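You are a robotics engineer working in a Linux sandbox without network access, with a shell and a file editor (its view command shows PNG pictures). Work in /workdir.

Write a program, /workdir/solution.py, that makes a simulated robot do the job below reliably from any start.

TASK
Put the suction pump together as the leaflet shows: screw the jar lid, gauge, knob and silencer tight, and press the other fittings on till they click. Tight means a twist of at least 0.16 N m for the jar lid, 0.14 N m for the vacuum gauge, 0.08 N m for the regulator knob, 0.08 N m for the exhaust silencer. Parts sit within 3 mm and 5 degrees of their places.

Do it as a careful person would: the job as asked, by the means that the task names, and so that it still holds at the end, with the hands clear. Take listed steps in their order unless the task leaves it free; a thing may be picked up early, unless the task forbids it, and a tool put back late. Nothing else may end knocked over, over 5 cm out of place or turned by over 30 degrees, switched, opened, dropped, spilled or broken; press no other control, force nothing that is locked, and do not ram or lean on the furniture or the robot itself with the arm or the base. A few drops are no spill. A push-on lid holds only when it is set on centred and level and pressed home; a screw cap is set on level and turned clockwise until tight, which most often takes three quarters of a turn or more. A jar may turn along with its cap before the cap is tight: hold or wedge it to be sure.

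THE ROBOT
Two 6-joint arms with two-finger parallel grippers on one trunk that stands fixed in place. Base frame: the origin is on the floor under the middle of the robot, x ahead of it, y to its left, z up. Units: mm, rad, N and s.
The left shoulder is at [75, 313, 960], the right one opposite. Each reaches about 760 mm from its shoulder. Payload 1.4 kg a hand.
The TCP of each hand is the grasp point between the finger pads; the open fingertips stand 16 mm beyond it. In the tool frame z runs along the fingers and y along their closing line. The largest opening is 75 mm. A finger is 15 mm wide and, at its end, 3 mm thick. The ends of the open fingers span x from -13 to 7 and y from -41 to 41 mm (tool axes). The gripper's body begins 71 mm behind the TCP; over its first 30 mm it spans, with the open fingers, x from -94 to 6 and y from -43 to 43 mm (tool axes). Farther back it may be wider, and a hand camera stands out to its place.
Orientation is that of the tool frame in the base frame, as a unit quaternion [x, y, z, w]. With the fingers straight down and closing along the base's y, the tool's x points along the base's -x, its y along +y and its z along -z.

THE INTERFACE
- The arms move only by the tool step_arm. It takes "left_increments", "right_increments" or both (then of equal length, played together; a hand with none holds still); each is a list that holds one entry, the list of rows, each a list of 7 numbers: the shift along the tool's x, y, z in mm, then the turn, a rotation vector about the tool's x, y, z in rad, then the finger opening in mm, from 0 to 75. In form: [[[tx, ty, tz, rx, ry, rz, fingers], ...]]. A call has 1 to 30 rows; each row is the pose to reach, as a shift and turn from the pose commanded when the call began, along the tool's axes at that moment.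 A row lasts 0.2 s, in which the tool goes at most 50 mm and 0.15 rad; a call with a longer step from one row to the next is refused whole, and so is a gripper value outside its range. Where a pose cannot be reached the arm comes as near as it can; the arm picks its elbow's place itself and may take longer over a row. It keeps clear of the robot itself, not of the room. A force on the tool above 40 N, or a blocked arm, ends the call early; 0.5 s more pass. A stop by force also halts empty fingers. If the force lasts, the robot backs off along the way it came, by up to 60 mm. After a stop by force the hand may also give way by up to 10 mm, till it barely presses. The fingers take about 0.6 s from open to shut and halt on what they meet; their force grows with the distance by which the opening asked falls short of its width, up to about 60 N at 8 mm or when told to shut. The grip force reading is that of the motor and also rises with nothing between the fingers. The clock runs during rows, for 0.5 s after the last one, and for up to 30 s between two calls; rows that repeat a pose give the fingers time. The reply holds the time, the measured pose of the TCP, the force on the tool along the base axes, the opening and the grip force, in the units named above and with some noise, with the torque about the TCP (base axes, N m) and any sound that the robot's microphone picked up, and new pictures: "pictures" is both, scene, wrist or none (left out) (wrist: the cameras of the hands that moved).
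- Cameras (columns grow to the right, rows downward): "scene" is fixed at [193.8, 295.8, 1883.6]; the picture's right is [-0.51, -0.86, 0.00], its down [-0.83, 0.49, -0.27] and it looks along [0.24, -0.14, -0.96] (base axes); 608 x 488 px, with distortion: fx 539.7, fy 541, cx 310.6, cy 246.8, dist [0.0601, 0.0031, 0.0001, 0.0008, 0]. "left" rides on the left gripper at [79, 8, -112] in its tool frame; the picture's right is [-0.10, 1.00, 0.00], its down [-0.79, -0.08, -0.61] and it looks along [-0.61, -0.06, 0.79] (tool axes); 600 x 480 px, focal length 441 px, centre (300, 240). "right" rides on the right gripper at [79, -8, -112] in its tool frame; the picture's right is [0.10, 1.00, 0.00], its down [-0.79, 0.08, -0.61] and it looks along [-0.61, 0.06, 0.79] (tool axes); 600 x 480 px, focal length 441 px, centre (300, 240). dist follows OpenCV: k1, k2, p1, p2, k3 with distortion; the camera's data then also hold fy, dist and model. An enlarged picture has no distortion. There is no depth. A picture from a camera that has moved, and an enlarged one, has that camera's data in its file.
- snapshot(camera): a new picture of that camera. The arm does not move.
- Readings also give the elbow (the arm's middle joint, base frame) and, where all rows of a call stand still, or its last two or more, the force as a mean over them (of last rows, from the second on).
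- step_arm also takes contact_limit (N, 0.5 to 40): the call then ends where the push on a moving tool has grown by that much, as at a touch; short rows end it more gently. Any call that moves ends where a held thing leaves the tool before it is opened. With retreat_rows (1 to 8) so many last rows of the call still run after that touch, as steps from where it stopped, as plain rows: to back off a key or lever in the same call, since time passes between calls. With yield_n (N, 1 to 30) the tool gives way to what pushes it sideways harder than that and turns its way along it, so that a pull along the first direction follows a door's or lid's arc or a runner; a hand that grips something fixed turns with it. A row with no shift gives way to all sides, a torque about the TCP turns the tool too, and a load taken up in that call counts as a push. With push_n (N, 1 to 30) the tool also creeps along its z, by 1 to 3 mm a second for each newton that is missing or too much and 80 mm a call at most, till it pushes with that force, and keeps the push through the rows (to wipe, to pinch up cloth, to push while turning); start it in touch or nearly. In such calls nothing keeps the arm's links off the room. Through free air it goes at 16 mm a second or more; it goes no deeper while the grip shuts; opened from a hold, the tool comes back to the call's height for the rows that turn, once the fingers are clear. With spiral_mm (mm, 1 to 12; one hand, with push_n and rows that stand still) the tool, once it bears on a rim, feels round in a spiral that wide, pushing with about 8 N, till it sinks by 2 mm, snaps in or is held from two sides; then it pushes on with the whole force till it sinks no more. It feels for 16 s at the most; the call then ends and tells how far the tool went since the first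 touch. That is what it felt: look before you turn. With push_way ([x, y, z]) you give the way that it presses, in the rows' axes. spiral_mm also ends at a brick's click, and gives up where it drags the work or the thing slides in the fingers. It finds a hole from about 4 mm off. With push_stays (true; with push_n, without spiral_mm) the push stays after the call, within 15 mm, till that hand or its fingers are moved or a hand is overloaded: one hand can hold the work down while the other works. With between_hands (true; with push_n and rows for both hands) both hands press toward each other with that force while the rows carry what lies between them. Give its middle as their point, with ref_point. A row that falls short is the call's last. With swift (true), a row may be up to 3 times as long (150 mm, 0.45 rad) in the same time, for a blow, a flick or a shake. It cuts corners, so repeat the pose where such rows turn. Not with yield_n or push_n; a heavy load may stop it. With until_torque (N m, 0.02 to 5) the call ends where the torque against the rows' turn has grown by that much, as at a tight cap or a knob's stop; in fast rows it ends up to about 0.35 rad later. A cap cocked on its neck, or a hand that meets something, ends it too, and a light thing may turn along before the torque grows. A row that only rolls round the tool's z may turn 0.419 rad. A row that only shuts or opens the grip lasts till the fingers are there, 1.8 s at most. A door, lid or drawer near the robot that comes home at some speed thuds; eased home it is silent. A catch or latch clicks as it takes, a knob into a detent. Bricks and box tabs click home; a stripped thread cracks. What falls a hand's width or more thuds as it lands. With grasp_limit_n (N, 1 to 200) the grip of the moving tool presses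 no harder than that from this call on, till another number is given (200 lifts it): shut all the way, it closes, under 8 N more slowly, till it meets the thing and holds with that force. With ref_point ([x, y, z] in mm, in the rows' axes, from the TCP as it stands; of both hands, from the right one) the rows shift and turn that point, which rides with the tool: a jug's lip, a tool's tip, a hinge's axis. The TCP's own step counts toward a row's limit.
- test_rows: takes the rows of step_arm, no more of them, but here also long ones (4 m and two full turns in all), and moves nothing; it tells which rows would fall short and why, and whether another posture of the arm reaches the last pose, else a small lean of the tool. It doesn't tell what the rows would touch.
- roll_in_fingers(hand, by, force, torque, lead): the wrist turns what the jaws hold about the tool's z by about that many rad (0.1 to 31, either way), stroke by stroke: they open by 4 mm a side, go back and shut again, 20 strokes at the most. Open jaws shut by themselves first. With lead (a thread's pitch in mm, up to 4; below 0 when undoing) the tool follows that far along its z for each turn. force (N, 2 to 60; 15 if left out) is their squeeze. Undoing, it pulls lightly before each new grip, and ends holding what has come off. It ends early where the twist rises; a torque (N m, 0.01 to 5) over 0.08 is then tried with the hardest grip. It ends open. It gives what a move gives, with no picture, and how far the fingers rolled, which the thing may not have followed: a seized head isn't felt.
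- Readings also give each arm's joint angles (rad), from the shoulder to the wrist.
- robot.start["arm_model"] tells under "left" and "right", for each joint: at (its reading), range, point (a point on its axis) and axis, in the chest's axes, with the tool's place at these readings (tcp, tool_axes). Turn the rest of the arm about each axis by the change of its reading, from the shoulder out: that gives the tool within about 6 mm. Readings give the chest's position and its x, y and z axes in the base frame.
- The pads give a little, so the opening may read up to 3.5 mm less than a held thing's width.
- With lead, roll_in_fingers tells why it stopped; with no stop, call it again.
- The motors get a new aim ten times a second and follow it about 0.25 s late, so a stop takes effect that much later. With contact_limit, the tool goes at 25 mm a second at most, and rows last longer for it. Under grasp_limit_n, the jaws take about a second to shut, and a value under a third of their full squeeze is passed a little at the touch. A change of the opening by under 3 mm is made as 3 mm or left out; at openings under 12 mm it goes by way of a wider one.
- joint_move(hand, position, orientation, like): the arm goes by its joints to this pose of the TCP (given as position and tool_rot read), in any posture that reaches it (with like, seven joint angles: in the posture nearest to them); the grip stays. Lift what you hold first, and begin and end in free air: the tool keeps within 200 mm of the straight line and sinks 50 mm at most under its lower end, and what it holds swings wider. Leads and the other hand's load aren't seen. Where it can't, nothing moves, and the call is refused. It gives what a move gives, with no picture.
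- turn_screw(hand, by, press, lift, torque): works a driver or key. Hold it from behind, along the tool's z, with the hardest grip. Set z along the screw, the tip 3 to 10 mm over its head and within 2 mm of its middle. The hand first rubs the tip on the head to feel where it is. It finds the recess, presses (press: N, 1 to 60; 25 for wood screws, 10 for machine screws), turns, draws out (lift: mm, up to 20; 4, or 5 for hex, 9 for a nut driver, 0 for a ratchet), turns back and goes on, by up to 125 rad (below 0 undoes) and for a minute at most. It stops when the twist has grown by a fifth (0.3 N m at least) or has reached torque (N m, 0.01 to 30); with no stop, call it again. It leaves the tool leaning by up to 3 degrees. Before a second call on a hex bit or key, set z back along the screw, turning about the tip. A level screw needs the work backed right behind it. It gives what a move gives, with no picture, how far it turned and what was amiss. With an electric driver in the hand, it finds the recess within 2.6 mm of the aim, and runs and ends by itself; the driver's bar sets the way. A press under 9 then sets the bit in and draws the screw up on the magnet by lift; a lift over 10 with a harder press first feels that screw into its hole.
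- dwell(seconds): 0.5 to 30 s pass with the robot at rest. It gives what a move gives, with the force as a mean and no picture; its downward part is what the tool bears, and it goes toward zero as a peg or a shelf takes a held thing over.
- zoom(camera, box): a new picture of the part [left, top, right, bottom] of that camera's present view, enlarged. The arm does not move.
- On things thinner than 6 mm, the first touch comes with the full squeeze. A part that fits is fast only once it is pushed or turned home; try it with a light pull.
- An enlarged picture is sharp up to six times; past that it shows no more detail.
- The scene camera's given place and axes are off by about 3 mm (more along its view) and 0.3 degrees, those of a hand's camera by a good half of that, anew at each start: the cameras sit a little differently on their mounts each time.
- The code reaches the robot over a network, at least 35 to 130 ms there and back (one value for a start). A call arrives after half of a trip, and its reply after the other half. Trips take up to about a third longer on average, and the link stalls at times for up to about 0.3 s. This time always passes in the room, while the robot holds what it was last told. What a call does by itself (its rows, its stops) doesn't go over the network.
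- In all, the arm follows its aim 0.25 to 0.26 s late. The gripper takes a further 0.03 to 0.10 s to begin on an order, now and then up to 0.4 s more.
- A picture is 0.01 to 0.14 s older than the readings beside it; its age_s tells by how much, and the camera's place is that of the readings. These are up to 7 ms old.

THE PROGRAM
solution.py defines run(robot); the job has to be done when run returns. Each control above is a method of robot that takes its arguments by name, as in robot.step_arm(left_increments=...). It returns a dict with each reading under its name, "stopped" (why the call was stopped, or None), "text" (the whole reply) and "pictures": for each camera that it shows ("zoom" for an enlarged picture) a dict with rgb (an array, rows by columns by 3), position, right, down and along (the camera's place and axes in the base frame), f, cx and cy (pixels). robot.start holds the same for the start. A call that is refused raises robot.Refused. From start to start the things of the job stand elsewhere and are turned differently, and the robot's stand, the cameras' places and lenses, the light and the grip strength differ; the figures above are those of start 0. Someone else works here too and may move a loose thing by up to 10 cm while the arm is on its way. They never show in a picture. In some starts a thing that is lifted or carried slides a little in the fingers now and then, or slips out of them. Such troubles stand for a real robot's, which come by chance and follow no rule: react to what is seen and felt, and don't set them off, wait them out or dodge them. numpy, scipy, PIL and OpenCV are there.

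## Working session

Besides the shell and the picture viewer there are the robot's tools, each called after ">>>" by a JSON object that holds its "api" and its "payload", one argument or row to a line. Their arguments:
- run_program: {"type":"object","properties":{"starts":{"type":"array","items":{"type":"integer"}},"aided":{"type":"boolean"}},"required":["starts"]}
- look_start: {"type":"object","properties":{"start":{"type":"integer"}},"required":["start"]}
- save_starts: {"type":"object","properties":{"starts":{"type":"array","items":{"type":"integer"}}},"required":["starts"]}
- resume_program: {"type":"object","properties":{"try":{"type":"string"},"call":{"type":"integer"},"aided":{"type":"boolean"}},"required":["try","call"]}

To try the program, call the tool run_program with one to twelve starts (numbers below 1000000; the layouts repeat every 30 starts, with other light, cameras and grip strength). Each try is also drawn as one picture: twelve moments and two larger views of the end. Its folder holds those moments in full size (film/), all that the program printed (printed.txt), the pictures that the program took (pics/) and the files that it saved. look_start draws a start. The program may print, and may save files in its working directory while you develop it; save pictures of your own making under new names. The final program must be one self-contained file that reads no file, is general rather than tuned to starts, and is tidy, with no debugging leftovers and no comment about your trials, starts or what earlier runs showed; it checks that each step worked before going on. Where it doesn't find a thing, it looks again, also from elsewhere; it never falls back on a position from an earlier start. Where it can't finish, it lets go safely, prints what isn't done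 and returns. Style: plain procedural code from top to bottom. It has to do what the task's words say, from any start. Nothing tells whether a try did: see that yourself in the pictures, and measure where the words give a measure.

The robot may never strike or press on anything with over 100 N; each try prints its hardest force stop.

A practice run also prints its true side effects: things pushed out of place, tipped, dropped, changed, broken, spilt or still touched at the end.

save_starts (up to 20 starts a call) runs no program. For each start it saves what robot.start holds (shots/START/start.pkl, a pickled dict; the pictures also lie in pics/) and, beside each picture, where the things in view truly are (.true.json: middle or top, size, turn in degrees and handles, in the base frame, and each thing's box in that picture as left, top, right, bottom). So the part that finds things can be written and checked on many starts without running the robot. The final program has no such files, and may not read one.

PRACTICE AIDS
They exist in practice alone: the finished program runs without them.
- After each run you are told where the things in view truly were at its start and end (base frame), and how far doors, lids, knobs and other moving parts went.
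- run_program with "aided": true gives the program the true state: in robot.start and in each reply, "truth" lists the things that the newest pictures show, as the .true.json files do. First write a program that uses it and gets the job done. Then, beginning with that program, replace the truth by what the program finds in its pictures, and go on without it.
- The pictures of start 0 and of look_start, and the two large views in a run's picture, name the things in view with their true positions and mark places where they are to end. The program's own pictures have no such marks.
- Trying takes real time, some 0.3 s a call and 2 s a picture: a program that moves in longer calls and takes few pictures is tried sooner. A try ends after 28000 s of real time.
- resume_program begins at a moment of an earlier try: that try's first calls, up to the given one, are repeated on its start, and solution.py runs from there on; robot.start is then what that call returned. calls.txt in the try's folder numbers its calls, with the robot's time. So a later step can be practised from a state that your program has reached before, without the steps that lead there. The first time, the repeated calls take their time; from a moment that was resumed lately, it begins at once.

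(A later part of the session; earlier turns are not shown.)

```bash
cd /workdir && cat src/c_vision.py
```

```text
# ---------------------------------------------------------------- what is known about the scene

world = {}
arms = {}

# Each arm's calibration: its joints' offsets, play and sag, the camera's place on the hand, the arm's on the trunk.
OFFSET, PLAY, SAG, MOUNT, ROOT = (slice(6 * k, 6 * k + 6) for k in range(5))
CALIBRATION_SPREAD = np.array([0.006, 0.015, 0.02, 0.06, 0.04, 0.06] + [0.002] * 6 + [1e-6, 0.003, 0.004, 0.012, 0.012, 0.003]
                              + [2.5] * 3 + [0.003] * 3 + [12, 6, 4, 0.005, 0.012, 1e-6])
JOINT_SPREAD = np.array([0.003, 0.002, 0.002, 0.003, 0.003, 0.004])


def root_error(hand):
    root = pose(None, shoulder(hand))
    return nudged(root, arms[hand]["calibration"][ROOT]) @ inverse(root)


def mount(hand):
    return nudged(CAMERA_MOUNT[hand], arms[hand]["calibration"][MOUNT])


def weight_levers(hand, q):
    """The lever of the gripper's weight about each joint, in metres."""
    T, hinges, axes = chain(hand, q)
    return -np.cross(axes, hinges[5] + 60 * T[:3, 2] - hinges)[:, 2] / 1000


def joint_error(state):
    """True less read joint angles, for an arm as it stands or as it stood for a picture."""
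    calibration = arms[state["hand"]]["calibration"]
    return calibration[OFFSET] + calibration[PLAY] * state["lag"] + calibration[SAG] * state["levers"] + state["error"]


def tool_pose(state):
    return root_error(state["hand"]) @ forward(state["hand"], state["q"] + joint_error(state))


def camera_pose(state):
    return tool_pose(state) @ mount(state["hand"])


def put(name, T, parent=None):
    """Notes a thing's pose in the base frame, or in the frame of the hand or thing that carries it."""
    world["things"][name] = {"pose": T, "parent": parent}


def parent_of(name):
    return world["things"][name]["parent"] if name in world["things"] else None


def pose_of(name, view=None):
    if name is None:
        return np.eye(4)
    if name in HANDS:
        return tool_pose(view if view is not None and view["hand"] == name else arms[name])
    return pose_of(parent_of(name), view) @ world["things"][name]["pose"]


def middle_of(name):
    return apply(pose_of(name), SHAPES[name]["middle"])


def pass_to(name, parent):
    put(name, inverse(pose_of(parent)) @ pose_of(name), parent)


def floor_height(points):
    """The height of the table, tray floor or pump under each point."""
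    height = np.full(np.shape(points)[:-1], TABLE_Z)
    for name, k in (("jar tray", 0), ("jar tray", 3), ("fittings tray", 0), ("pump", 0), ("pump", 1)):
        if name in world["things"]:
            box = SHAPES[name]["bulk"][k]
            over = (np.abs(apply(inverse(pose_of(name)), points) - box[:3])[..., :2] < box[3:5]).all(-1)
            height = np.where(over, TABLE_Z + box[2] + box[5], height)
    return height


# ---------------------------------------------------------------- pictures and outlines


def colour_features(rgb):
    logs = np.log(rgb + 12)
    return np.stack([logs[..., 0] - logs[..., 1], logs[..., 2] - logs[..., 1], logs.mean(-1)], -1)


def likeness(features, colour, slack):
    """How well balanced pixel colours suit a colour class, from 0 to 1."""
    model = COLOURS[colour].astype(np.float32)
    return 1 / (1 + (((features - model[..., :3]) ** 2 / (model[..., 3:] ** 2 + slack ** 2)).sum(-1) / 9) ** 2)


def project(view, points):
    return points[..., :2] / np.maximum(points[..., 2:], 1) * view["f"] + view["c"]


def sample(layer, uv, outside=0):
    """Values of a picture-sized layer at the nearest pixels."""
    u, v = np.rint(uv[..., 0]).astype(int), np.rint(uv[..., 1]).astype(int)
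    rows, columns = layer.shape[:2]
    inside = (u >= 3) & (v >= 3) & (u < columns - 3) & (v < rows - 3)
    return np.where(inside, layer[np.clip(v, 0, rows - 1), np.clip(u, 0, columns - 1)], outside)


def make_view(hand, picture):
    arm = arms[hand]
    view = {key: np.copy(arm[key]) for key in ("q", "lag", "levers")}
    view.update(hand=hand, error=np.zeros(6), f=picture["f"], c=np.array([picture["cx"], picture["cy"]]) - 0.5,
                fingers=hand_shape(max(arm["opening"], 0)),
                image=cv2.GaussianBlur(picture["rgb"].astype(np.float32), (0, 0), 0.7) * arm["gain"])
    hidden = np.zeros(view["image"].shape[:2], np.uint8)
    for quad in project(view, apply(inverse(mount(hand)), view["fingers"]["quads"])):
        cv2.fillPoly(hidden, [np.rint(quad).astype(np.int32)], 1)
    view["clear"] = cv2.dilate(hidden, np.ones((9, 9), np.uint8)) == 0
    return view


def copies(views):
    """The views again, for a fit that is to leave their cameras' places as they are."""
    return [{**view, "error": view["error"].copy()} for view in views]


def balance_colours(hand, views):
    """Scales a camera's colours so that the lit table reads as a neutral 100."""
    grid = np.stack(np.meshgrid(np.arange(320, 720, 8), np.arange(-500, 600, 8), [TABLE_Z]), -1).reshape(-1, 3)
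    pixels = []
    for view in views:
        uv = project(view, apply(inverse(camera_pose(view)), grid))
        u, v = np.rint(uv[sample(view["clear"], uv, False)]).astype(int).T
        pixels.append(view["image"][v, u])
    pixels = np.concatenate(pixels)
    features = colour_features(pixels)
    kept = (np.abs(features[:, :2]).max(1) < 0.28) & (features[:, 2] > np.percentile(features[:, 2], 40))
    for reach in (0.1, 0.06, 0.04):
        kept &= np.linalg.norm(features[:, :2] - np.median(features[kept, :2], 0), axis=1) < reach
    gain = (100 / np.percentile(pixels[kept], 60, axis=0)).astype(np.float32)
    arms[hand]["gain"] = arms[hand]["gain"] * gain
    for view in views:
        view["image"] *= gain


def solids_in(view, without=()):
    """The known things as (shape, pose) in a view's camera frame."""
    to_camera = inverse(camera_pose(view))
    solids = [(SHAPES[name], to_camera @ pose_of(name, view)) for name in world["things"] if name not in without]
    other = OTHER[view["hand"]]
    return solids + ([(hand_shape(arms[other]["opening"]), to_camera @ pose_of(other))] if held_by(other) else [])


def cast(solids, rays):
    """Depth, colour class and surface normal of what each ray meets first; near ties go to the first solid."""
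    depth, colour, normal = np.full(len(rays), 1e9), np.full(len(rays), BARE), np.zeros((len(rays), 3))
    directions = unit(rays)
    for number, (solid, T) in enumerate(solids):
        near = np.flatnonzero(np.linalg.norm(np.cross(directions, apply(T, solid["middle"])), axis=1) < solid["radius"])
        if not len(near):
            continue
        quads, normals = apply(T, solid["quads"]), solid["normals"] @ T[:3, :3].T
        planes = (normals * quads[:, 0]).sum(1)
        for first, last in solid["groups"]:
            corners, chosen = quads[first:last].reshape(-1, 3), near
            if corners[:, 2].min() > 5:
                flat = corners[:, :2] / corners[:, 2:]
                chosen = near[((rays[near, :2] >= flat.min(0)) & (rays[near, :2] <= flat.max(0))).all(1)]
            if not len(chosen):
                continue
            faces = first + np.flatnonzero(planes[first:last] < 0)
            sides = np.cross(quads[faces], np.roll(quads[faces], -1, 1))
            within = rays[chosen] @ sides[:, 0].T <= 1e-9
            for k in (1, 2, 3):
                within &= rays[chosen] @ sides[:, k].T <= 1e-9
            ray, face = np.nonzero(within)
            ray, face = chosen[ray], faces[face]
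            reach = planes[face] / ((normals[face] * rays[ray]).sum(1) - 1e-12) + 2.5 * (number > 0)
            order = np.argsort(-reach)
            order = order[(reach[order] > 5) & (reach[order] < depth[ray[order]])]
            ray, face = ray[order], face[order]
            depth[ray], colour[ray], normal[ray] = reach[order], solid["colour"][face], normals[face]
    return depth, colour, normal


def outline(view, solid, T, others, spacing=3.0, masked=True):
    """Points on the visible edges of a shape at pose T in the camera frame, with the colours on their two sides."""
    facing = ((inverse(T)[:3, 3] - solid["quads"][:, 0]) * solid["normals"]).sum(1) > 0
    first, second = facing[solid["faces"]].T
    a, b = apply(T, solid["a"]), apply(T, solid["b"])
    edge = np.flatnonzero(((first != second) | (first & second & solid["sharp"])) & (a[:, 2] > 20) & (b[:, 2] > 20))
    along = project(view, b[edge]) - project(view, a[edge])
    spans = np.minimum(np.linalg.norm(along, axis=1), 1500) + 1e-9
    ends = np.cumsum(spans)
    marks = np.arange(spacing / 2, spans.sum() - 1e-6, spacing)
    k = np.searchsorted(ends, marks)
    edge, share = edge[k], 1 - (ends[k] - marks) / spans[k]
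    points = a[edge] + (b[edge] - a[edge]) * share[:, None]
    line = {"edge": edge, "share": share, "points": points, "uv": project(view, points),
            "out": unit(along[k, ::-1] * (-1, 1)) * np.where(first[edge], 1, -1)[:, None],
            "face": np.where(first[edge], solid["faces"][edge, 0], solid["faces"][edge, 1])}
    kept = sample(view["clear"] | (not masked), line["uv"], False)
    line = {key: value[kept] for key, value in line.items()}
    rays = line["points"] / line["points"][:, 2:]
    rays[:, :2] += line["out"] * 1e-5
    depth, line["outer"], normal = cast([(solid, T)] + others, rays)
    line["inner"] = solid["colour"][line["face"]]
    up = camera_pose(view)[2, :3]
    slope = np.where(depth < 1e9, normal @ up, 1) - solid["normals"][line["face"]] @ T[:3, :3].T @ up
    kept = (depth > line["points"][:, 2] - 0.5) & ((line["inner"] != line["outer"]) | (np.abs(slope) > 0.5))
    return {key: value[kept] for key, value in line.items()}


def edge_candidates(view, line, reach):
    """Offsets of picture edges across each outline point, weighted by contrast and by the colours beside them."""
    steps = np.arange(-reach - 3, reach + 4)
    profile = 0
    for aside in (-1.3, 0, 1.3):
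        uv = (line["uv"] + aside * line["out"][:, ::-1] * (1, -1))[:, None] + line["out"][:, None] * steps[:, None]
        profile = profile + cv2.remap(view["image"], uv.astype(np.float32), None, cv2.INTER_LINEAR,
                                      borderMode=cv2.BORDER_REPLICATE) / 3
    slope = np.linalg.norm(profile[:, 3:-1] - profile[:, 1:-3], axis=2)
    before, here, after = slope[:, :-2], slope[:, 1:-1], slope[:, 2:]
    peak = (here >= before) & (here > after)
    offsets = steps[3:-3] + np.where(peak, (before - after) / (2 * (before + after - 2 * here) - 1e-9), 0)
    contrast = here / (profile[:, 3:-3].mean(2) + 20)
    features = colour_features(profile)
    inner, outer = (likeness(features, line[side][:, None], 0.025) for side in ("inner", "outer"))
    suits = np.maximum(inner[:, :-6], inner[:, 1:-5]) * (0.3 + 0.7 * np.maximum(outer[:, 5:-1], outer[:, 6:]))
    return offsets, peak * suits * contrast ** 3 / (contrast ** 3 + 0.11 ** 3)


# ---------------------------------------------------------------- fitting shapes to pictures

RESTING = (100, 100, 0.3, 0.004, 0.004, 1.0)
LEANING = (10, 10, 2, 0.04, 0.04, 0.3)
STANDING = (30, 30, 0.05, 0.0002, 0.0002, 0.1)
SETTLED = (2.0, 2.0, 0.05, 0.0002, 0.0002, 0.015)
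FIXED = (0.01, 0.01, 0.01, 0.0001, 0.0001, 0.0001)
WIDEST = (40, 24, 15, 9, 5, 3, 1.6, 1)
WIDE, MEDIUM, NARROW = WIDEST[1:], WIDEST[3:], WIDEST[5:]


def leverage(points, pulls, axes, origin):
    """How the edge offsets change with a shift along given axes and a turn about them at an origin."""
    return np.c_[pulls @ axes, np.cross(points - origin, pulls) @ axes]


def sensitivities(view, name, line, calibrate):
    """For each unknown that moves this outline in this view, how it does so."""
    hand, camera, inside = view["hand"], camera_pose(view), line["points"]
    pulls = np.c_[line["out"], -(line["out"] * inside[:, :2]).sum(1) / inside[:, 2]] * view["f"] / inside[:, 2:]
    points, pulls = apply(camera, inside), pulls @ camera[:3, :3].T
    effects = {}
    while name in world["things"]:
        effects[name] = leverage(points, pulls, pose_of(parent_of(name), view)[:3, :3],
                                 apply(pose_of(name, view), SHAPES[name]["middle"]))
        name = parent_of(name)
    _, hinges, axes = chain(hand, view["q"] + joint_error(view))
    joints = -(np.cross(points[:, None] - apply(root_error(hand), hinges), pulls[:, None]) * axes).sum(2) * (name != hand)
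    effects[id(view["error"])] = joints
    if calibrate:
        effects[hand] = np.c_[joints, joints * view["lag"], joints * view["levers"],
                              -leverage(points, pulls, tool_pose(view)[:3, :3], camera[:3, 3]),
                              -leverage(points, pulls, np.eye(3), shoulder(hand)) * (name != hand)]
    return effects


def fit(views, spreads, blurs=MEDIUM, calibrate=False, steady=False):
    """Moves the named things, each within its spread, and the cameras until outlines and pictures agree.

    Returns for each thing the share of its outline that the pictures bear out, and the number of points in view.
    """
    if not views:
        return {name: (0, 0) for name in spreads}
    priors = {**spreads, **{id(view["error"]): JOINT_SPREAD / (8 if steady else 1) for view in views}}
    values = {**{name: np.zeros(6) for name in spreads}, **{id(view["error"]): view["error"] for view in views}}
    if calibrate:
        priors.update({hand: CALIBRATION_SPREAD for hand in HANDS})
        values.update({hand: arms[hand]["calibration"] for hand in HANDS})
    ends = np.cumsum([len(spread) for spread in priors.values()])
    slots = {key: np.arange(end - len(priors[key]), end) for key, end in zip(priors, ends)}
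    stiffness = 1 / np.concatenate(list(priors.values())) ** 2
    begun = {name: world["things"][name]["pose"] @ pose(None, SHAPES[name]["middle"]) for name in spreads}
    origin = np.concatenate([values[key] for key in priors]) * steady
    support = {}
    for blur in blurs:
        blocks = []
        for view in views:
            to_camera = inverse(camera_pose(view))
            lines = {name: outline(view, SHAPES[name], to_camera @ pose_of(name, view), solids_in(view, [name]),
                                   3 if name in PARTS else 5 + blur / 2) for name in spreads}
            if calibrate:
                line = outline(view, view["fingers"], inverse(mount(view["hand"])), [], 8, masked=False)
                tips = (apply(mount(view["hand"]), line["points"])[:, 2] > -30) & (line["outer"] != BLACK)
                lines[view["hand"]] = {key: value[tips] for key, value in line.items()}
            for name, line in lines.items():
                if len(line["uv"]) > 3:
                    effects = {key: effect for key, effect in sensitivities(view, name, line, calibrate).items() if key in slots}
                    blocks.append((name, np.concatenate([slots[key] for key in effects]), np.hstack(list(effects.values())),
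                                   *edge_candidates(view, line, int(2.2 * blur + 2))))
        present, step = np.concatenate([values[key] for key in priors]) - origin, np.zeros(ends[-1])
        for _ in range(5):
            normal, right = np.diag(stiffness), -stiffness * present
            support = {name: [np.zeros(0)] for name in priors}
            for name, slot, effect, offsets, weights in blocks:
                pull = weights * np.exp(-0.5 * ((offsets - (effect @ step[slot])[:, None]) / blur) ** 2)
                total = pull.sum(1) + 1e-9
                trust = total / (total + 0.2) / (1 + 0.5 * blur ** 2)
                normal[np.ix_(slot, slot)] += effect.T @ (effect * trust[:, None])
                right[slot] += effect.T @ (trust * (pull * offsets).sum(1) / total)
                support[name].append(pull.max(1))
            step = np.linalg.solve(normal, right)
        for key, slot in slots.items():
            values[key] += step[slot]
        for name, T in begun.items():
            moved = nudged(T, values[name])
            if name in PARTS and not KINDS[name]["period"]:
                moved[:3, :3] = T[:3, :3] if name == "ball" else swing(T[:3, 2], moved[:3, 2]) @ T[:3, :3]
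            world["things"][name]["pose"] = moved @ pose(None, -SHAPES[name]["middle"])
    support = {name: np.concatenate(support[name]) for name in spreads}
    return {name: (borne.sum() / (len(borne) + 3), len(borne)) for name, borne in support.items()}


# ---------------------------------------------------------------- searching for things


def unclaimed(view, without):
    """The pixels that neither the fingers nor known things cover."""
    mask = view["clear"].astype(np.uint8)
    for solid, T in solids_in(view, without):
        for first, last in solid["groups"]:
            corners = apply(T, solid["quads"][first:last, 0])
            if corners[:, 2].min() > 20:
                cv2.fillConvexPoly(mask, cv2.convexHull(np.rint(project(view, corners)).astype(np.int32)), 0)
    return mask


def evidence(view, name):
    """For each colour of a thing, a picture that is positive where it shows, negative where not and 0 where hidden."""
    features = colour_features(cv2.GaussianBlur(view["image"], (0, 0), 1.2))
    open_to_view = unclaimed(view, TRAYS + (name,))
    ground = {colour: likeness(features, colour, 0.004) for colour in (BARE, TEAL)}
    layers = {}
    for colour in set(SHAPES[name]["colour"]):
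        own = likeness(features, colour, 0.004)
        rival = sum(value for other, value in ground.items() if other != colour)
        layers[colour] = (own / (own + rival + 0.2) - 0.42) * open_to_view
    return layers


def work_area(points, border):
    """Whether points lie among the trays and the pump, or within a border beside or behind them."""
    corners = np.concatenate([apply(pose_of(name), SHAPES[name]["corners"]) for name in LANDMARKS])[:, :2]
    ways = circle(1, 48)[:, :2]
    limits = (corners @ ways.T).max(0) + border * np.clip(1.2 + ways[:, 0], 0, 1)
    inside = (points[..., :2] @ ways.T < limits).all(-1)
    if "leaflet" in world["things"]:
        local = apply(inverse(pose_of("leaflet")), points)
        inside &= (np.abs(local[..., 0]) > 215) | (local[..., 1] < -100)
    return inside


def resting_pose(name, R, place):
    """A thing's pose when it lies turned by R with its middle over a place."""
    solid = SHAPES[name]
    floor = floor_height(np.r_[place[:2], 0]) if name in PARTS else TABLE_Z
    return pose(R, np.r_[place[:2] - (R @ solid["middle"])[:2], floor - (solid["corners"] @ R[2]).min()])


def coverage(view, layers, name, T, shifts):
    """For each shift of a thing from pose T, how much more its colours show within its outline than around it."""
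    solid, to_camera = SHAPES[name], inverse(camera_pose(view))
    middle = apply(to_camera @ T, solid["middle"])
    span = np.linspace(-1.1, 1.1, 19) * solid["radius"] / middle[2]
    rays = np.stack(np.meshgrid(span, span, [0]), -1).reshape(-1, 3) + middle / middle[2]
    depth, colour, _ = cast([(solid, to_camera @ T)], rays)
    around = colour == BARE
    uv = project(view, rays * np.where(around, middle[2], depth)[:, None] + (shifts @ to_camera[:3, :3].T)[:, None])
    within = sum(sample(layer, uv[:, colour == c]).sum(1) for c, layer in layers.items())
    return within - 0.5 * (~around).sum() * sample(layers[KINDS[name]["colour"]], uv[:, around][:, ::3]).mean(1)


def best_views(views, point, count):
    """The nearest views in which a point is not behind the fingers."""
    seen = [(view, apply(inverse(camera_pose(view)), point)) for view in views]
    seen = [(view, inside) for view, inside in seen if inside[2] > 50 and sample(view["clear"], project(view, inside), False)]
    return [view for view, inside in sorted(seen, key=lambda item: length(item[1]))[:count]]


def guesses(name, views):
    """Likely poses of a thing, best first, from where its colours lie in the views."""
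    solid, kind = SHAPES[name], KINDS[name]
    layers = {id(view): evidence(view, name) for view in views}
    cells = np.stack(np.meshgrid(np.arange(130, 900, 5.0), np.arange(-620, 760, 5.0), [0]), -1)[:, :, 0]
    floor, allowed = (floor_height(cells), work_area(cells, 130)) if name in PARTS else (TABLE_Z, 1)
    span = np.linspace(-1, 1, 13) * (6 + 0.4 * solid["radius"])
    shifts = np.stack(np.meshgrid(span, span, [0]), -1).reshape(-1, 3)
    found = []
    for R in kind["rests"]:
        core = R @ solid["quads"][solid["colour"] == kind["colour"]].mean((0, 1))
        cells[..., 2] = floor + core[2] - (solid["corners"] @ R[2]).min()
        votes = [sample(layers[id(view)][kind["colour"]], project(view, apply(inverse(camera_pose(view)), cells)))
                 for view in views]
        votes = (np.sum(votes, 0) - 0.4) / (np.count_nonzero(votes, 0) + 1)
        spot, around = (cv2.GaussianBlur(np.maximum(votes + 0.25, 0) ** 2, (0, 0), solid["radius"] / k) for k in (14, 5))
        votes = (spot - 0.7 * around) * allowed
        period = 2 * np.pi if R[2, 2] < 0.999 else kind["period"]
        yaws = np.linspace(0, period, int(period * min(solid["radius"], 70) / 12) + 1, endpoint=False)
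        for _ in range(5 if kind["colour"] == WHITE else 3):
            if votes.max() < 0.002:
                break
            peak = cells.reshape(-1, 3)[votes.argmax()].copy()
            votes[(np.linalg.norm((cells - peak)[..., :2], axis=2) < solid["radius"] + 10) | (votes < votes.max() / 8)] = 0
            near = best_views(views, peak, 4 if name in PARTS else 12)
            trials = [resting_pose(name, rot_z(yaw) @ R, peak - rot_z(yaw) @ (core - R @ solid["middle"])) for yaw in yaws]
            scores = np.array([sum((coverage(view, layers[id(view)], name, T, shifts) for view in near), np.zeros(len(shifts)))
                               for T in trials]) / (len(near) + 1)
            best = scores.max(1)
            tops = np.flatnonzero((best >= np.roll(best, 1)) & (best >= np.roll(best, -1)) & (best > 0))
            found += [(best[k], shifted(trials[k], shifts[scores[k].argmax()])) for k in tops[np.argsort(-best[tops])[:2]]]
    return [T for score, T in sorted(found, key=lambda item: -item[0]) if score > 0.25 * max(score for score, _ in found)]


def best_of(name, poses, views, spread, blurs):
    """Fits a thing from each of several poses and keeps the best result. Returns how well that fits."""
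    parent, results = parent_of(name), []
    for T in poses:
        put(name, inverse(pose_of(parent)) @ T, parent)
        share = fit(copies(views), {name: spread}, blurs, steady=True)[name][0]
        results.append((share, world["things"][name]["pose"]))
    share, T = max(results, key=lambda result: result[0])
    put(name, T, parent)
    return share


def locate(name, views):
    """Fits a loose part from about the right pose; it leans only if that fits better. Returns how well it fits."""
    views = copies(best_views(views, middle_of(name), 4))
    share, count = fit(views, {name: RESTING}, steady=True)[name]
    resting = pose_of(name)
    leaning = fit(views, {name: LEANING}, NARROW, steady=True)[name][0] if len(views) > 1 and share > 0.15 else 0
    if leaning < share + (0 if name in ("pipe", "handle") else 0.12):
        put(name, resting)
    return max(share, leaning) * count / (count + 10)


def find(name, views):
    """Searches the views for a loose part and notes where it is. Returns whether it was found."""
    world["things"].pop(name, None)
    results = []
    for T in guesses(name, views)[:12]:
        put(name, T)
        share = locate(name, views)
        if clearance(np.c_[[middle_of(name)], 0], TRAYS + (name,)) > 7:
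            results.append((share, pose_of(name)))
        del world["things"][name]
        if len(results) > 2 and max(share for share, _ in results) > KINDS[name]["proof"] + 0.15:
            break
    share, T = max(results, key=lambda item: item[0], default=(0, None))
    world["debug"] = [(round(float(s), 2), round(float(np.degrees(tilt(T)))), T[:2, 3].round().tolist()) for s, T in results]
    if share > KINDS[name]["proof"]:
        put(name, T)
    return name in world["things"]
```

```bash
cd /workdir && cat src/d_motion.py src/e_survey.py
```

```text
# ---------------------------------------------------------------- reach and clearance

TRUNK = np.array([block(75, 215, 0, 1150, corner=40)])


class Setback(Exception):
    """A step didn't go as planned."""


def true_joints(hand):
    return arms[hand]["q"] + joint_error(arms[hand])


def joints_at(hand, T):
    """The true joint angles for a tool pose or a stack of them."""
    return joints_for(hand, inverse(root_error(hand)) @ T)


def joint_room(hand, q):
    """How far true joint angles stay from the limits and from a stretched elbow; negative if out of reach."""
    read = q - arms[hand]["calibration"][OFFSET]
    return np.nan_to_num(np.minimum(read - JOINT_LOW - (0, 0, 0.35, 0, 0, 0), JOINT_HIGH - read).min(-1) - 0.03, nan=-1)


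def finger_balls():
    """Balls (x, y, z, radius) that fill the finger on the +y side when the hand is shut."""
    sections, balls = np.array(FINGER), []
    for z in (14.5, 11, 7, 2, -4, -11, -19, -28, -38, -49, -58):
        front, back, inner, outer = (np.interp(z, sections[:, 0], sections[:, k]) for k in (1, 2, 3, 4))
        r = max((outer - inner) / 2 + 0.3, 1.5)
        count = int((front - back - 2 * r) / (4 + r)) + 2
        balls += [(x, inner + r, z, r) for x in np.linspace(back + r - 2, front - r, count)]
    return np.array(balls)


FINGER_BALLS = finger_balls()
BODY_BALLS = np.array([(x, y, -79, 14) for x in np.linspace(-88, -5, 5) for y in np.linspace(-32, 32, 4)]
                      + [(-44, 0, z, 34) for z in (-112, -140, -166)] + [(x, 0, -118, 16) for x in (0, 22, 44, 62)]
                      + [(86, y, -121, 21) for y in (-7, 7)], float)


def hand_balls(opening):
    finger = FINGER_BALLS + (0, opening / 2, 0, 0)
    return np.vstack([finger, finger * (1, -1, 1, 1), BODY_BALLS])


def part_balls(name, T):
    """Points on the skin of a part at pose T, as balls of no size."""
    solid = SHAPES[name]
    skin = np.vstack([solid["a"] + (solid["b"] - solid["a"]) * share for share in np.linspace(0, 1, 10)])
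    skin = skin[np.unique(np.rint(skin / max(5, solid["radius"] / 6)), axis=0, return_index=True)[1]]
    return np.c_[apply(T, skin), np.zeros(len(skin))]


def carried(T, balls):
    points = apply(T, balls[:, :3])
    return np.concatenate([points, np.broadcast_to(balls[:, 3:], points.shape[:-1] + (1,))], -1)


def arm_balls(hand, q, at_tool):
    """Balls that fill an arm and the given balls at its tool, for true joint angles or a stack of them."""
    T, hinges, axes = chain(hand, q)
    centres = [hinges[..., k, :] + (hinges[..., k + 1, :] - hinges[..., k, :]) * share
               for k, shares in ((1, (0.5, 0.75, 1)), (2, (0.2, 0.4, 0.6, 0.8, 1))) for share in shares]
    centres += [hinges[..., 4, :] + axes[..., 4, :] * side for side in (-45, 45)]
    links = apply(root_error(hand), np.stack(centres, -2))
    links = np.concatenate([links, np.full(links.shape[:-1] + (1,), 45.0)], -1)
    return np.concatenate([links, carried(root_error(hand) @ T, at_tool)], -2)


def bulk_distance(bulk, points):
    beyond = np.abs(points[..., None, :] - bulk[:, :3]) - bulk[:, 3:6]
    x, y, z = beyond[..., 0] + bulk[:, 6], beyond[..., 1] + bulk[:, 6], beyond[..., 2]
    flat = np.hypot(np.maximum(x, 0), np.maximum(y, 0)) + np.minimum(np.maximum(x, y), 0) - bulk[:, 6]
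    return (np.hypot(np.maximum(flat, 0), np.maximum(z, 0)) + np.minimum(np.maximum(flat, z), 0)).min(-1)


def gap_to(balls, name, T, most=60.0):
    """The least distance of each set of balls from a thing at pose T, or most if that is less."""
    solid = SHAPES[name]
    local = apply(inverse(T), balls[..., :3])
    near = (np.abs(local - solid["middle"]) < solid["corners"].max(0) - solid["middle"] + most + balls[..., 3:]).all(-1)
    gaps = np.full(near.shape, float(most))
    gaps[near] = bulk_distance(solid["bulk"], local[near]) - balls[near][:, 3]
    return np.minimum(gaps.min(-1), most)


def clearance(balls, without=(), most=60.0):
    """The least distance of each set of balls from the table and the things on it."""
    gaps = np.minimum((balls[..., 2] - balls[..., 3]).min(-1) - TABLE_Z, most)
    for name in world["things"]:
        if name not in without and parent_of(name) not in HANDS:
            gaps = np.minimum(gaps, gap_to(balls, name, pose_of(name), most))
    return gaps


def gap_between(balls, others):
    squares = (balls[..., :3] ** 2).sum(-1)[..., None] + (others[:, :3] ** 2).sum(-1) - 2 * balls[..., :3] @ others[:, :3].T
    return (np.sqrt(np.maximum(squares, 0)) - balls[..., 3:] - others[:, 3]).min((-1, -2))


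def held_by(hand):
    return next((name for name in world["things"] if parent_of(name) == hand), None)


def lose(name):
    """Forgets a part that is no longer where it was, but for the place to look first."""
    world["lost"][name] = middle_of(name)
    del world["things"][name]


def laden_balls(hand):
    """The hand as it is, with what it holds."""
    name, balls = held_by(hand), hand_balls(max(arms[hand]["opening"], arms[hand]["grip"]))
    return np.vstack([balls, part_balls(name, world["things"][name]["pose"])]) if name else balls


def arm_clearance(hand, q):
    """Each posture's distance from things, from the trunk and from the other arm."""
    balls = arm_balls(hand, q, laden_balls(hand))
    other = arm_balls(OTHER[hand], true_joints(OTHER[hand]), laden_balls(OTHER[hand])[::2])
    trunk = (bulk_distance(TRUNK, balls[..., 4:, :3]) - balls[..., 4:, 3]).min(-1)
    unseen = (balls[..., 2] - balls[..., 3]).min(-1) - world["unseen top"]
    return np.minimum.reduce([clearance(balls), gap_between(balls, other), trunk, unseen])


# ---------------------------------------------------------------- moving the arms

STIFFNESS = np.array([80.0, 80, 80, 10, 10, 10])
FRICTION = np.array([[-0.006, -0.028, -0.02, -0.014, -0.012, -0.011], [0.006, 0.021, 0.011, 0.014, 0.012, 0.011]])
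DRAG = np.array([0.3, 0.3, 0.3, 0.75, 0.75, 0.75])
PARKED = np.array([-0.9, -0.15, 1.8, 1.4, np.pi / 2, 0.0])


def take_in(reply):
    for hand, arm in arms.items():
        q = np.delete(reply[hand + "_joint angles"], 2)
        levers = jacobian(hand, q)[:3]
        q += levers.T @ np.linalg.solve(levers @ levers.T + 4e4 * np.eye(3), reply[hand + "_position"] - forward(hand, q)[:3, 3])
        arm["lag"] = np.clip(arm["lag"] + (q - arm.get("q", q)) / 0.004, -1, 1)
        arm.update(q=q, levers=weight_levers(hand, q), opening=reply[hand + "_opening"],
                   force=np.array(reply.get(hand + "_mean force", reply[hand + "_wrist_force"])))
    world["heard"] += " ".join(line for line in reply["text"].splitlines() if line.startswith("heard"))
    return reply


def rest_here(hand):
    """Makes the arm's present pose its commanded one."""
    arm = arms[hand]
    q = np.clip(arm["q"], JOINT_LOW + 0.01, JOINT_HIGH - 0.01)
    T = forward(hand, q)
    arm.update(command=q, push=np.zeros(3))
    try:
        take_in(world["robot"].joint_move(hand=hand, position=T[:3, 3].tolist(), like=np.insert(q, 2, 0).tolist(),
                                          orientation=Rotation.from_matrix(T[:3, :3]).as_quat().tolist()))
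    except world["robot"].Refused as refusal:
        print(f"The {hand} arm keeps its last command: {refusal}")


def strides(hand, path):
    """The tool's shift and turn between successive joint vectors."""
    T = forward(hand, path)
    return (np.linalg.norm(np.diff(T[:, :3, 3], axis=0), axis=1),
            np.linalg.norm(rot_vector(T[1:, :3, :3] @ np.swapaxes(T[:-1, :3, :3], 1, 2)), axis=1))


def drive(hand, commands, last_grip=None, **options):
    """Sends the motors through joint commands, one row each unless a step is too long for that.

    Returns whether a torque limit among the options ended the move.
    """
    arm = arms[hand]
    path = np.vstack([arm["command"], np.clip(commands, JOINT_LOW + (0, 0, 0.3, 0, 0, 0) + 0.005, JOINT_HIGH - 0.005)])
    shifts, turns = strides(hand, path)
    counts = (np.maximum(shifts / 46, turns / 0.14) / (2.5 if options.get("swift") else 1)).astype(int) + 1
    path = np.vstack([np.linspace(a, b, n + 1)[1:] for a, b, n in zip(path, path[1:], counts)])
    grips = np.full(len(path), float(arm["grip"]))
    if last_grip is not None:
        arm["grip"] = grips[-1] = last_grip
    for piece in np.array_split(np.arange(len(path)), (len(path) + 29) // 30):
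        steps = inverse(forward(hand, arm["command"])) @ forward(hand, path[piece])
        rows = np.c_[steps[:, :3, 3], rot_vector(steps[:, :3, :3]), grips[piece]]
        stopped = take_in(world["robot"].step_arm(**{hand + "_increments": [rows.tolist()]}, **options))["stopped"]
        arm["command"] = path[piece[-1]]
        if stopped:
            for each in HANDS:
                rest_here(each)
            if "left the tool" in stopped and held_by(hand):
                lose(held_by(hand))
            if "torque" not in stopped:
                raise Setback(f"the {hand} arm was {stopped}")
            return True
    return False


def holding(hand, q, lead=0):
    """The command under which an arm at q keeps up its push and is about to turn each joint back (-1) or on (1)."""
    back, on = arms[hand]["friction"]
    load = jacobian(hand, q + joint_error(arms[hand]), PAD)[:3].T @ arms[hand]["push"] / 1000 / STIFFNESS
    return q + load + (on + back) / 2 + (on - back) / 2 * lead


def commands_along(hand, path, pace, rest):
    """Commands that follow true joint angles at pace mm a row, leading each joint by its friction and drag."""
    arm = arms[hand]
    path = np.vstack([arm["q"], path - joint_error(arm)])
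    if np.isnan(path).any():
        raise Setback(f"the way is out of the {hand} arm's reach")
    path = np.vstack([path[0]] + [np.linspace(a, b, 7)[1:] for a, b in zip(path, path[1:])])
    shifts, turns = strides(hand, path)
    rows = np.maximum.reduce([shifts, turns * 310, np.abs(np.diff(path, axis=0)).max(1) * 200]) / pace
    clock = np.r_[0, np.cumsum(rows + 1e-9)]
    speed = np.r_[0.5, np.ones(int(clock[-1])), 0.6, 0.2]
    times = np.r_[0, np.cumsum(speed)] / speed.sum() * clock[-1]
    path = np.stack([np.interp(times, clock, column) for column in path.T], 1)
    rates = np.gradient(np.vstack([path, path[-1]]), axis=0)
    lead, commands = np.zeros(6), []
    for k in range(1, len(path)):
        lead = np.clip(lead + (path[k] - path[k - 1]) / 0.002, -1, 1)
        commands.append(holding(hand, path[k], lead) + DRAG * rates[k])
    arm["lead"] = lead
    return commands + [holding(hand, path[-1], lead)] * rest


def glide(hand, poses, pace=12.0, rest=1):
    """Moves the tool along straight lines through the poses."""
    path, here = [], tool_pose(arms[hand])
    for T in poses:
        step = difference(T, here)
        count = int(max(length(step[:3]) / 8, length(step[3:]) / 0.05)) + 1
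        path += [nudged(here, step * (k + 1) / count) for k in range(count)]
        here = T
    drive(hand, commands_along(hand, joints_at(hand, np.array(path)), pace, rest))


def route(hand, goal):
    """Joint waypoints to a goal that keep 28 mm clear, or near the two ends as clear as these are."""
    start = true_joints(hand)
    ends = np.array([start, goal])
    places, gaps = forward(hand, ends)[:, :3, 3], arm_clearance(hand, ends)

    def is_free(a, b):
        path = np.linspace(a, b, int(np.abs(b - a) @ (20, 20, 16, 9, 7, 5)) + 3)
        for part in (path[1::5], path):
            away = np.linalg.norm(forward(hand, part)[:, None, :3, 3] - places, axis=2)
            if (arm_clearance(hand, part) < np.minimum(28, (gaps - 2 + 0.2 * away).min(1))).any():
                return False
        return True

    if is_free(start, goal):
        return [goal]
    random = world["random"]
    for attempt in range(300):
        spread = 0.05 + attempt / 300
        vias = start + (goal - start) * np.array([[random.uniform(0, 0.4)], [random.uniform(0.6, 1)]])
        vias += spread * (random.normal(size=(2, 6)) * (0.4, 0.3, 0.5, 0.5, 0.3, 0.3) - (0, 1, 0, 0, 0, 0))
        vias = np.clip(vias, JOINT_LOW + 0.4, JOINT_HIGH - 0.12)
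        if is_free(vias[1], goal) and is_free(start, vias[0]) and is_free(*vias):
            return [*vias, goal]
    raise Setback(f"no free way for the {hand} arm")


def travel(hand, goal, rest=2):
    """Brings an arm to true joint angles round what is in the way, and learns its friction from where it stops."""
    arm, path = arms[hand], np.array(route(hand, goal))
    arm["error"] = np.zeros(6)
    drive(hand, commands_along(hand, path, 38, rest))
    surprise = np.clip(arm["command"] - arm["q"] - arm["friction"], -0.015, 0.015)
    arm["friction"] += 0.1 * rest * (arm["lead"] == [[-1], [1]]) * surprise


def set_grip(hand, opening, force=200):
    arms[hand]["grip"] = opening
    drive(hand, [arms[hand]["command"]], grasp_limit_n=force)


def snap(hand):
    return make_view(hand, world["robot"].snapshot(camera=hand)["pictures"][hand])


def begin(robot):
    world.update(robot=robot, things={}, fitted=[], lost={}, heard="", random=np.random.default_rng(0))
    world["unseen top"] = TABLE_Z + 160
    for hand in HANDS:
        arms[hand] = {"hand": hand, "calibration": np.zeros(len(CALIBRATION_SPREAD)), "gain": np.ones(3, np.float32),
                      "error": np.zeros(6), "lag": np.zeros(6), "friction": FRICTION.copy(), "grip": 75}
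    take_in(robot.start)
    for hand in HANDS:
        rest_here(hand)

# ---------------------------------------------------------------- looking round

# Places of the left hand (x, y, z; yaw, lean and side tilt in degrees) from which its camera scans the table.
SCAN = ((350, 340, 1040, -70, -10, 20), (350, 470, 1040, -50, -10, 20), (350, 530, 1040, -50, -20, 20),
        (500, 450, 1010, -50, -10, 20), (570, 280, 1000, -80, -10, 20), (350, 110, 1030, -100, -20, 20),
        (260, 120, 1000, -30, 0, 0), (330, 200, 1060, -15, 20, 0), (240, 150, 1000, -10, 0, 0), (370, 120, 1010, 30, 0, -10),
        (470, 130, 980, 20, 10, -10), (500, 430, 1010, 70, 10, -10), (340, 370, 1040, 110, -10, -10), (450, 450, 1010, 0, 15, 0))
SEARCH_ORDER = ("ball", "gasket", "lid", "knob", "wand", "silencer", "elbow", "pipe", "jar", "holster", "cage", "gauge", "filter",
                "handle")


def scan(hand):
    """Pictures of the table from high up; the right arm mirrors the left one."""
    views = []
    for *place, yaw, lean, side in SCAN:
        R = rot_z(np.radians(yaw)) @ rot_y(-np.radians(lean)) @ rot_x(np.radians(side)) @ DOWN
        travel(hand, joints_for("left", pose(R, place)))
        views.append(snap(hand))
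    travel(hand, PARKED, rest=0)
    balance_colours(hand, views)
    return views


def calibrate_roughly(hand, views):
    """Sets the wrist's offsets so that the trays' colour falls on the same places in all of a hand's views."""
    cells = np.stack(np.meshgrid(np.arange(150, 750, 9), np.arange(-560, 720, 9), [TABLE_Z + 8]), -1).reshape(-1, 3)
    layers = [np.where(likeness(colour_features(view["image"]), TEAL, 0.02) > 0.5, 1, -1) * view["clear"] for view in views]

    def discord(offsets):
        arms[hand]["calibration"][3:6] = offsets
        votes = np.array([sample(layer, project(view, apply(inverse(camera_pose(view)), cells)))
                          for view, layer in zip(views, layers)])
        ayes, noes = (votes > 0).sum(0), (votes < 0).sum(0)
        return (ayes * noes).sum() / (ayes * (ayes + noes - 1) + 1e-3).sum() + offsets @ offsets

    discord(minimize(discord, np.zeros(3), method="Nelder-Mead",
                     options={"initial_simplex": 0.06 * np.eye(4, 3) - 0.015, "xatol": 0.002, "fatol": 1}).x)


def find_leaflet(views):
    """Notes where the leaflet stands facing the robot, going by the fine detail of its print."""
    face = np.stack(np.meshgrid(np.linspace(-203, 203, 22), [0], np.linspace(8, 300, 9)), -1)[0]
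    face = apply(pose(rot_x(-0.61), (0, -94, TABLE_Z)), face)
    xs, ys = np.arange(300, 1300, 10), np.arange(-600, 800, 10)
    cells, votes = np.stack(np.meshgrid(xs, ys, face[0, :, 2], indexing="ij"), -1), []
    for view in views:
        shade = np.log(view["image"].mean(2) + 12)
        printed = (np.abs(shade - cv2.GaussianBlur(shade, (0, 0), 2)) > 0.025) & (shade > 3.9)
        layer = np.minimum(2 * cv2.GaussianBlur(printed.astype(np.float32), (0, 0), 6), 1) - 0.5
        votes.append(sample(layer * unclaimed(view, ()), project(view, apply(inverse(camera_pose(view)), cells))))
    votes = (np.sum(votes, 0) - 0.2) / (np.count_nonzero(votes, 0) + 1)
    trials = []
    for yaw in np.radians(np.arange(-120, -59, 3)):
        steps = np.rint(face @ rot_z(yaw).T / 10).astype(int)
        scores = sum(np.roll(votes[..., k], -step[:2], (0, 1)) for column in steps for k, step in enumerate(column))
        i, j = np.unravel_index(scores.argmax(), scores.shape)
        trials.append((scores.max(), pose(rot_z(yaw), (xs[i], ys[j], TABLE_Z))))
    score, T = max(trials, key=lambda trial: trial[0])
    if score > 0:
        put("leaflet", T)
        fit(copies(views), {"leaflet": STANDING}, WIDE, steady=True)


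def find_pump(views):
    """Finds the pump and calibrates the arms on it. Returns whether the pictures bear that out."""
    rough = {hand: arms[hand]["calibration"].copy() for hand in HANDS}
    for T in guesses("pump", views)[:3]:
        put("pump", T)
        if fit(copies(views), {"pump": STANDING}, WIDEST, calibrate=True)["pump"][0] > KINDS["pump"]["proof"]:
            return True
        for hand in HANDS:
            arms[hand]["calibration"] = rough[hand].copy()
    return False


def find_landmarks(views):
    """Finds the pump and the trays, and calibrates the arms on them. Returns whether the pictures bear that out."""
    world["things"].clear()
    trays = guesses("jar tray", views) if find_pump(views) else []
    trays = trays[:1] + [T for T in trays if length(T[:3, 3] - trays[0][:3, 3]) > 250][:1]
    if len(trays) < 2:
        return False
    for name, T in zip(TRAYS, trays):
        best_of(name, [T], views, STANDING, WIDEST[:5])
        best_of(name, [pose_of(name) @ pose(rot_z(yaw)) for yaw in (0, np.pi / 2)], views, STANDING, WIDEST[:5])
    support = fit(views, dict.fromkeys(LANDMARKS, STANDING), WIDE[1:], calibrate=True)
    tell_trays_apart(views)
    return all(support[name][0] > KINDS[name]["proof"] for name in LANDMARKS)


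def tell_trays_apart(views):
    """Settles which tray is which, and which way round each lies, by where their sockets show."""
    places = [world["things"].pop(name)["pose"] for name in TRAYS]
    best = {}
    for k, T in enumerate(places):
        for name in TRAYS:
            trials = []
            for turned in (T, T @ pose(rot_z(np.pi))):
                put(name, turned)
                share, count = fit(copies(best_views(views, T[:3, 3], 8)), {name: FIXED}, (1,), steady=True)[name]
                trials.append(((share - 0.25) * count, turned))
            best[name, k] = max(trials, key=lambda trial: trial[0])
            del world["things"][name]
    order = max(((0, 1), (1, 0)), key=lambda order: sum(best[key][0] for key in zip(TRAYS, order)))
    for name, k in zip(TRAYS, order):
        put(name, best[name, k][1])


def viewpoint(hand, point, distances, cost):
    """The cheapest free posture in which a hand's camera sees a point past the fingers, or None."""
    yaw, lean, side, distance = world["random"].uniform((-2, -0.5, -0.6, distances[0]), (2, 0.9, 0.6, distances[1]), (1500, 4)).T
    offset = point - shoulder(hand)
    R = rot_z(np.arctan2(offset[1], offset[0]) + yaw) @ rot_y(-lean) @ rot_x(side) @ DOWN
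    sight = R @ (-0.4, 0, 0.917)
    q = joints_at(hand, pose(R, point - sight * distance[:, None] - R @ mount(hand)[:3, 3]))
    usable = np.flatnonzero((joint_room(hand, q) > 0.04) & (sight[:, 2] < -0.4))
    for k in usable[np.argsort(cost(q[usable], sight[usable]))][:80]:
        line = np.c_[point - sight[k] * np.arange(50, distance[k], 10)[:, None]]
        if arm_clearance(hand, q[k]) > 32 and clearance(np.c_[line, np.zeros(len(line))]) > 8:
            return q[k]
    return None


def look_from_elsewhere(hand, point, views, distances=(200, 380)):
    """Adds a picture of a point, taken in a posture unlike those of the views so far."""
    earlier = np.array([view["q"] for view in views if view["hand"] == hand] + [PARKED])

    def cost(q, sight):
        return 0.3 * np.linalg.norm(q - arms[hand]["q"], axis=1) - np.linalg.norm((q[:, None] - earlier) * (1, 1, 1, 2, 1.5, 0.5), axis=2).min(1)

    goal = viewpoint(hand, point, distances, cost)
    if goal is not None:
        travel(hand, goal)
        views.append(snap(hand))


def survey():
    """Calibrates the arms and finds the pump, the trays, the leaflet and the parts."""
    for hand in HANDS:
        travel(hand, PARKED, rest=0)
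    views = []
    for hand in HANDS:
        own = scan(hand)
        calibrate_roughly(hand, own)
        views += own
    if not find_landmarks(views):
        raise Setback("the pump and the trays were not found")
    find_leaflet(views)
    found = [name for name in SEARCH_ORDER if find(name, views)]
    world["unseen top"] = TABLE_Z - 60
    for hand in HANDS:
        for opening in (50, 25, 0, 75):
            arms[hand]["grip"] = opening
            look_from_elsewhere(hand, middle_of("pump") + 45 * UP, views)
        travel(hand, PARKED, rest=0)
    fit(views, {**dict.fromkeys(LANDMARKS, STANDING), **dict.fromkeys(found, RESTING)}, (6, 3, 1.6, 1, 1), calibrate=True)
    for name in SEARCH_ORDER:
        if name not in found:
            find(name, views)
    return views
```

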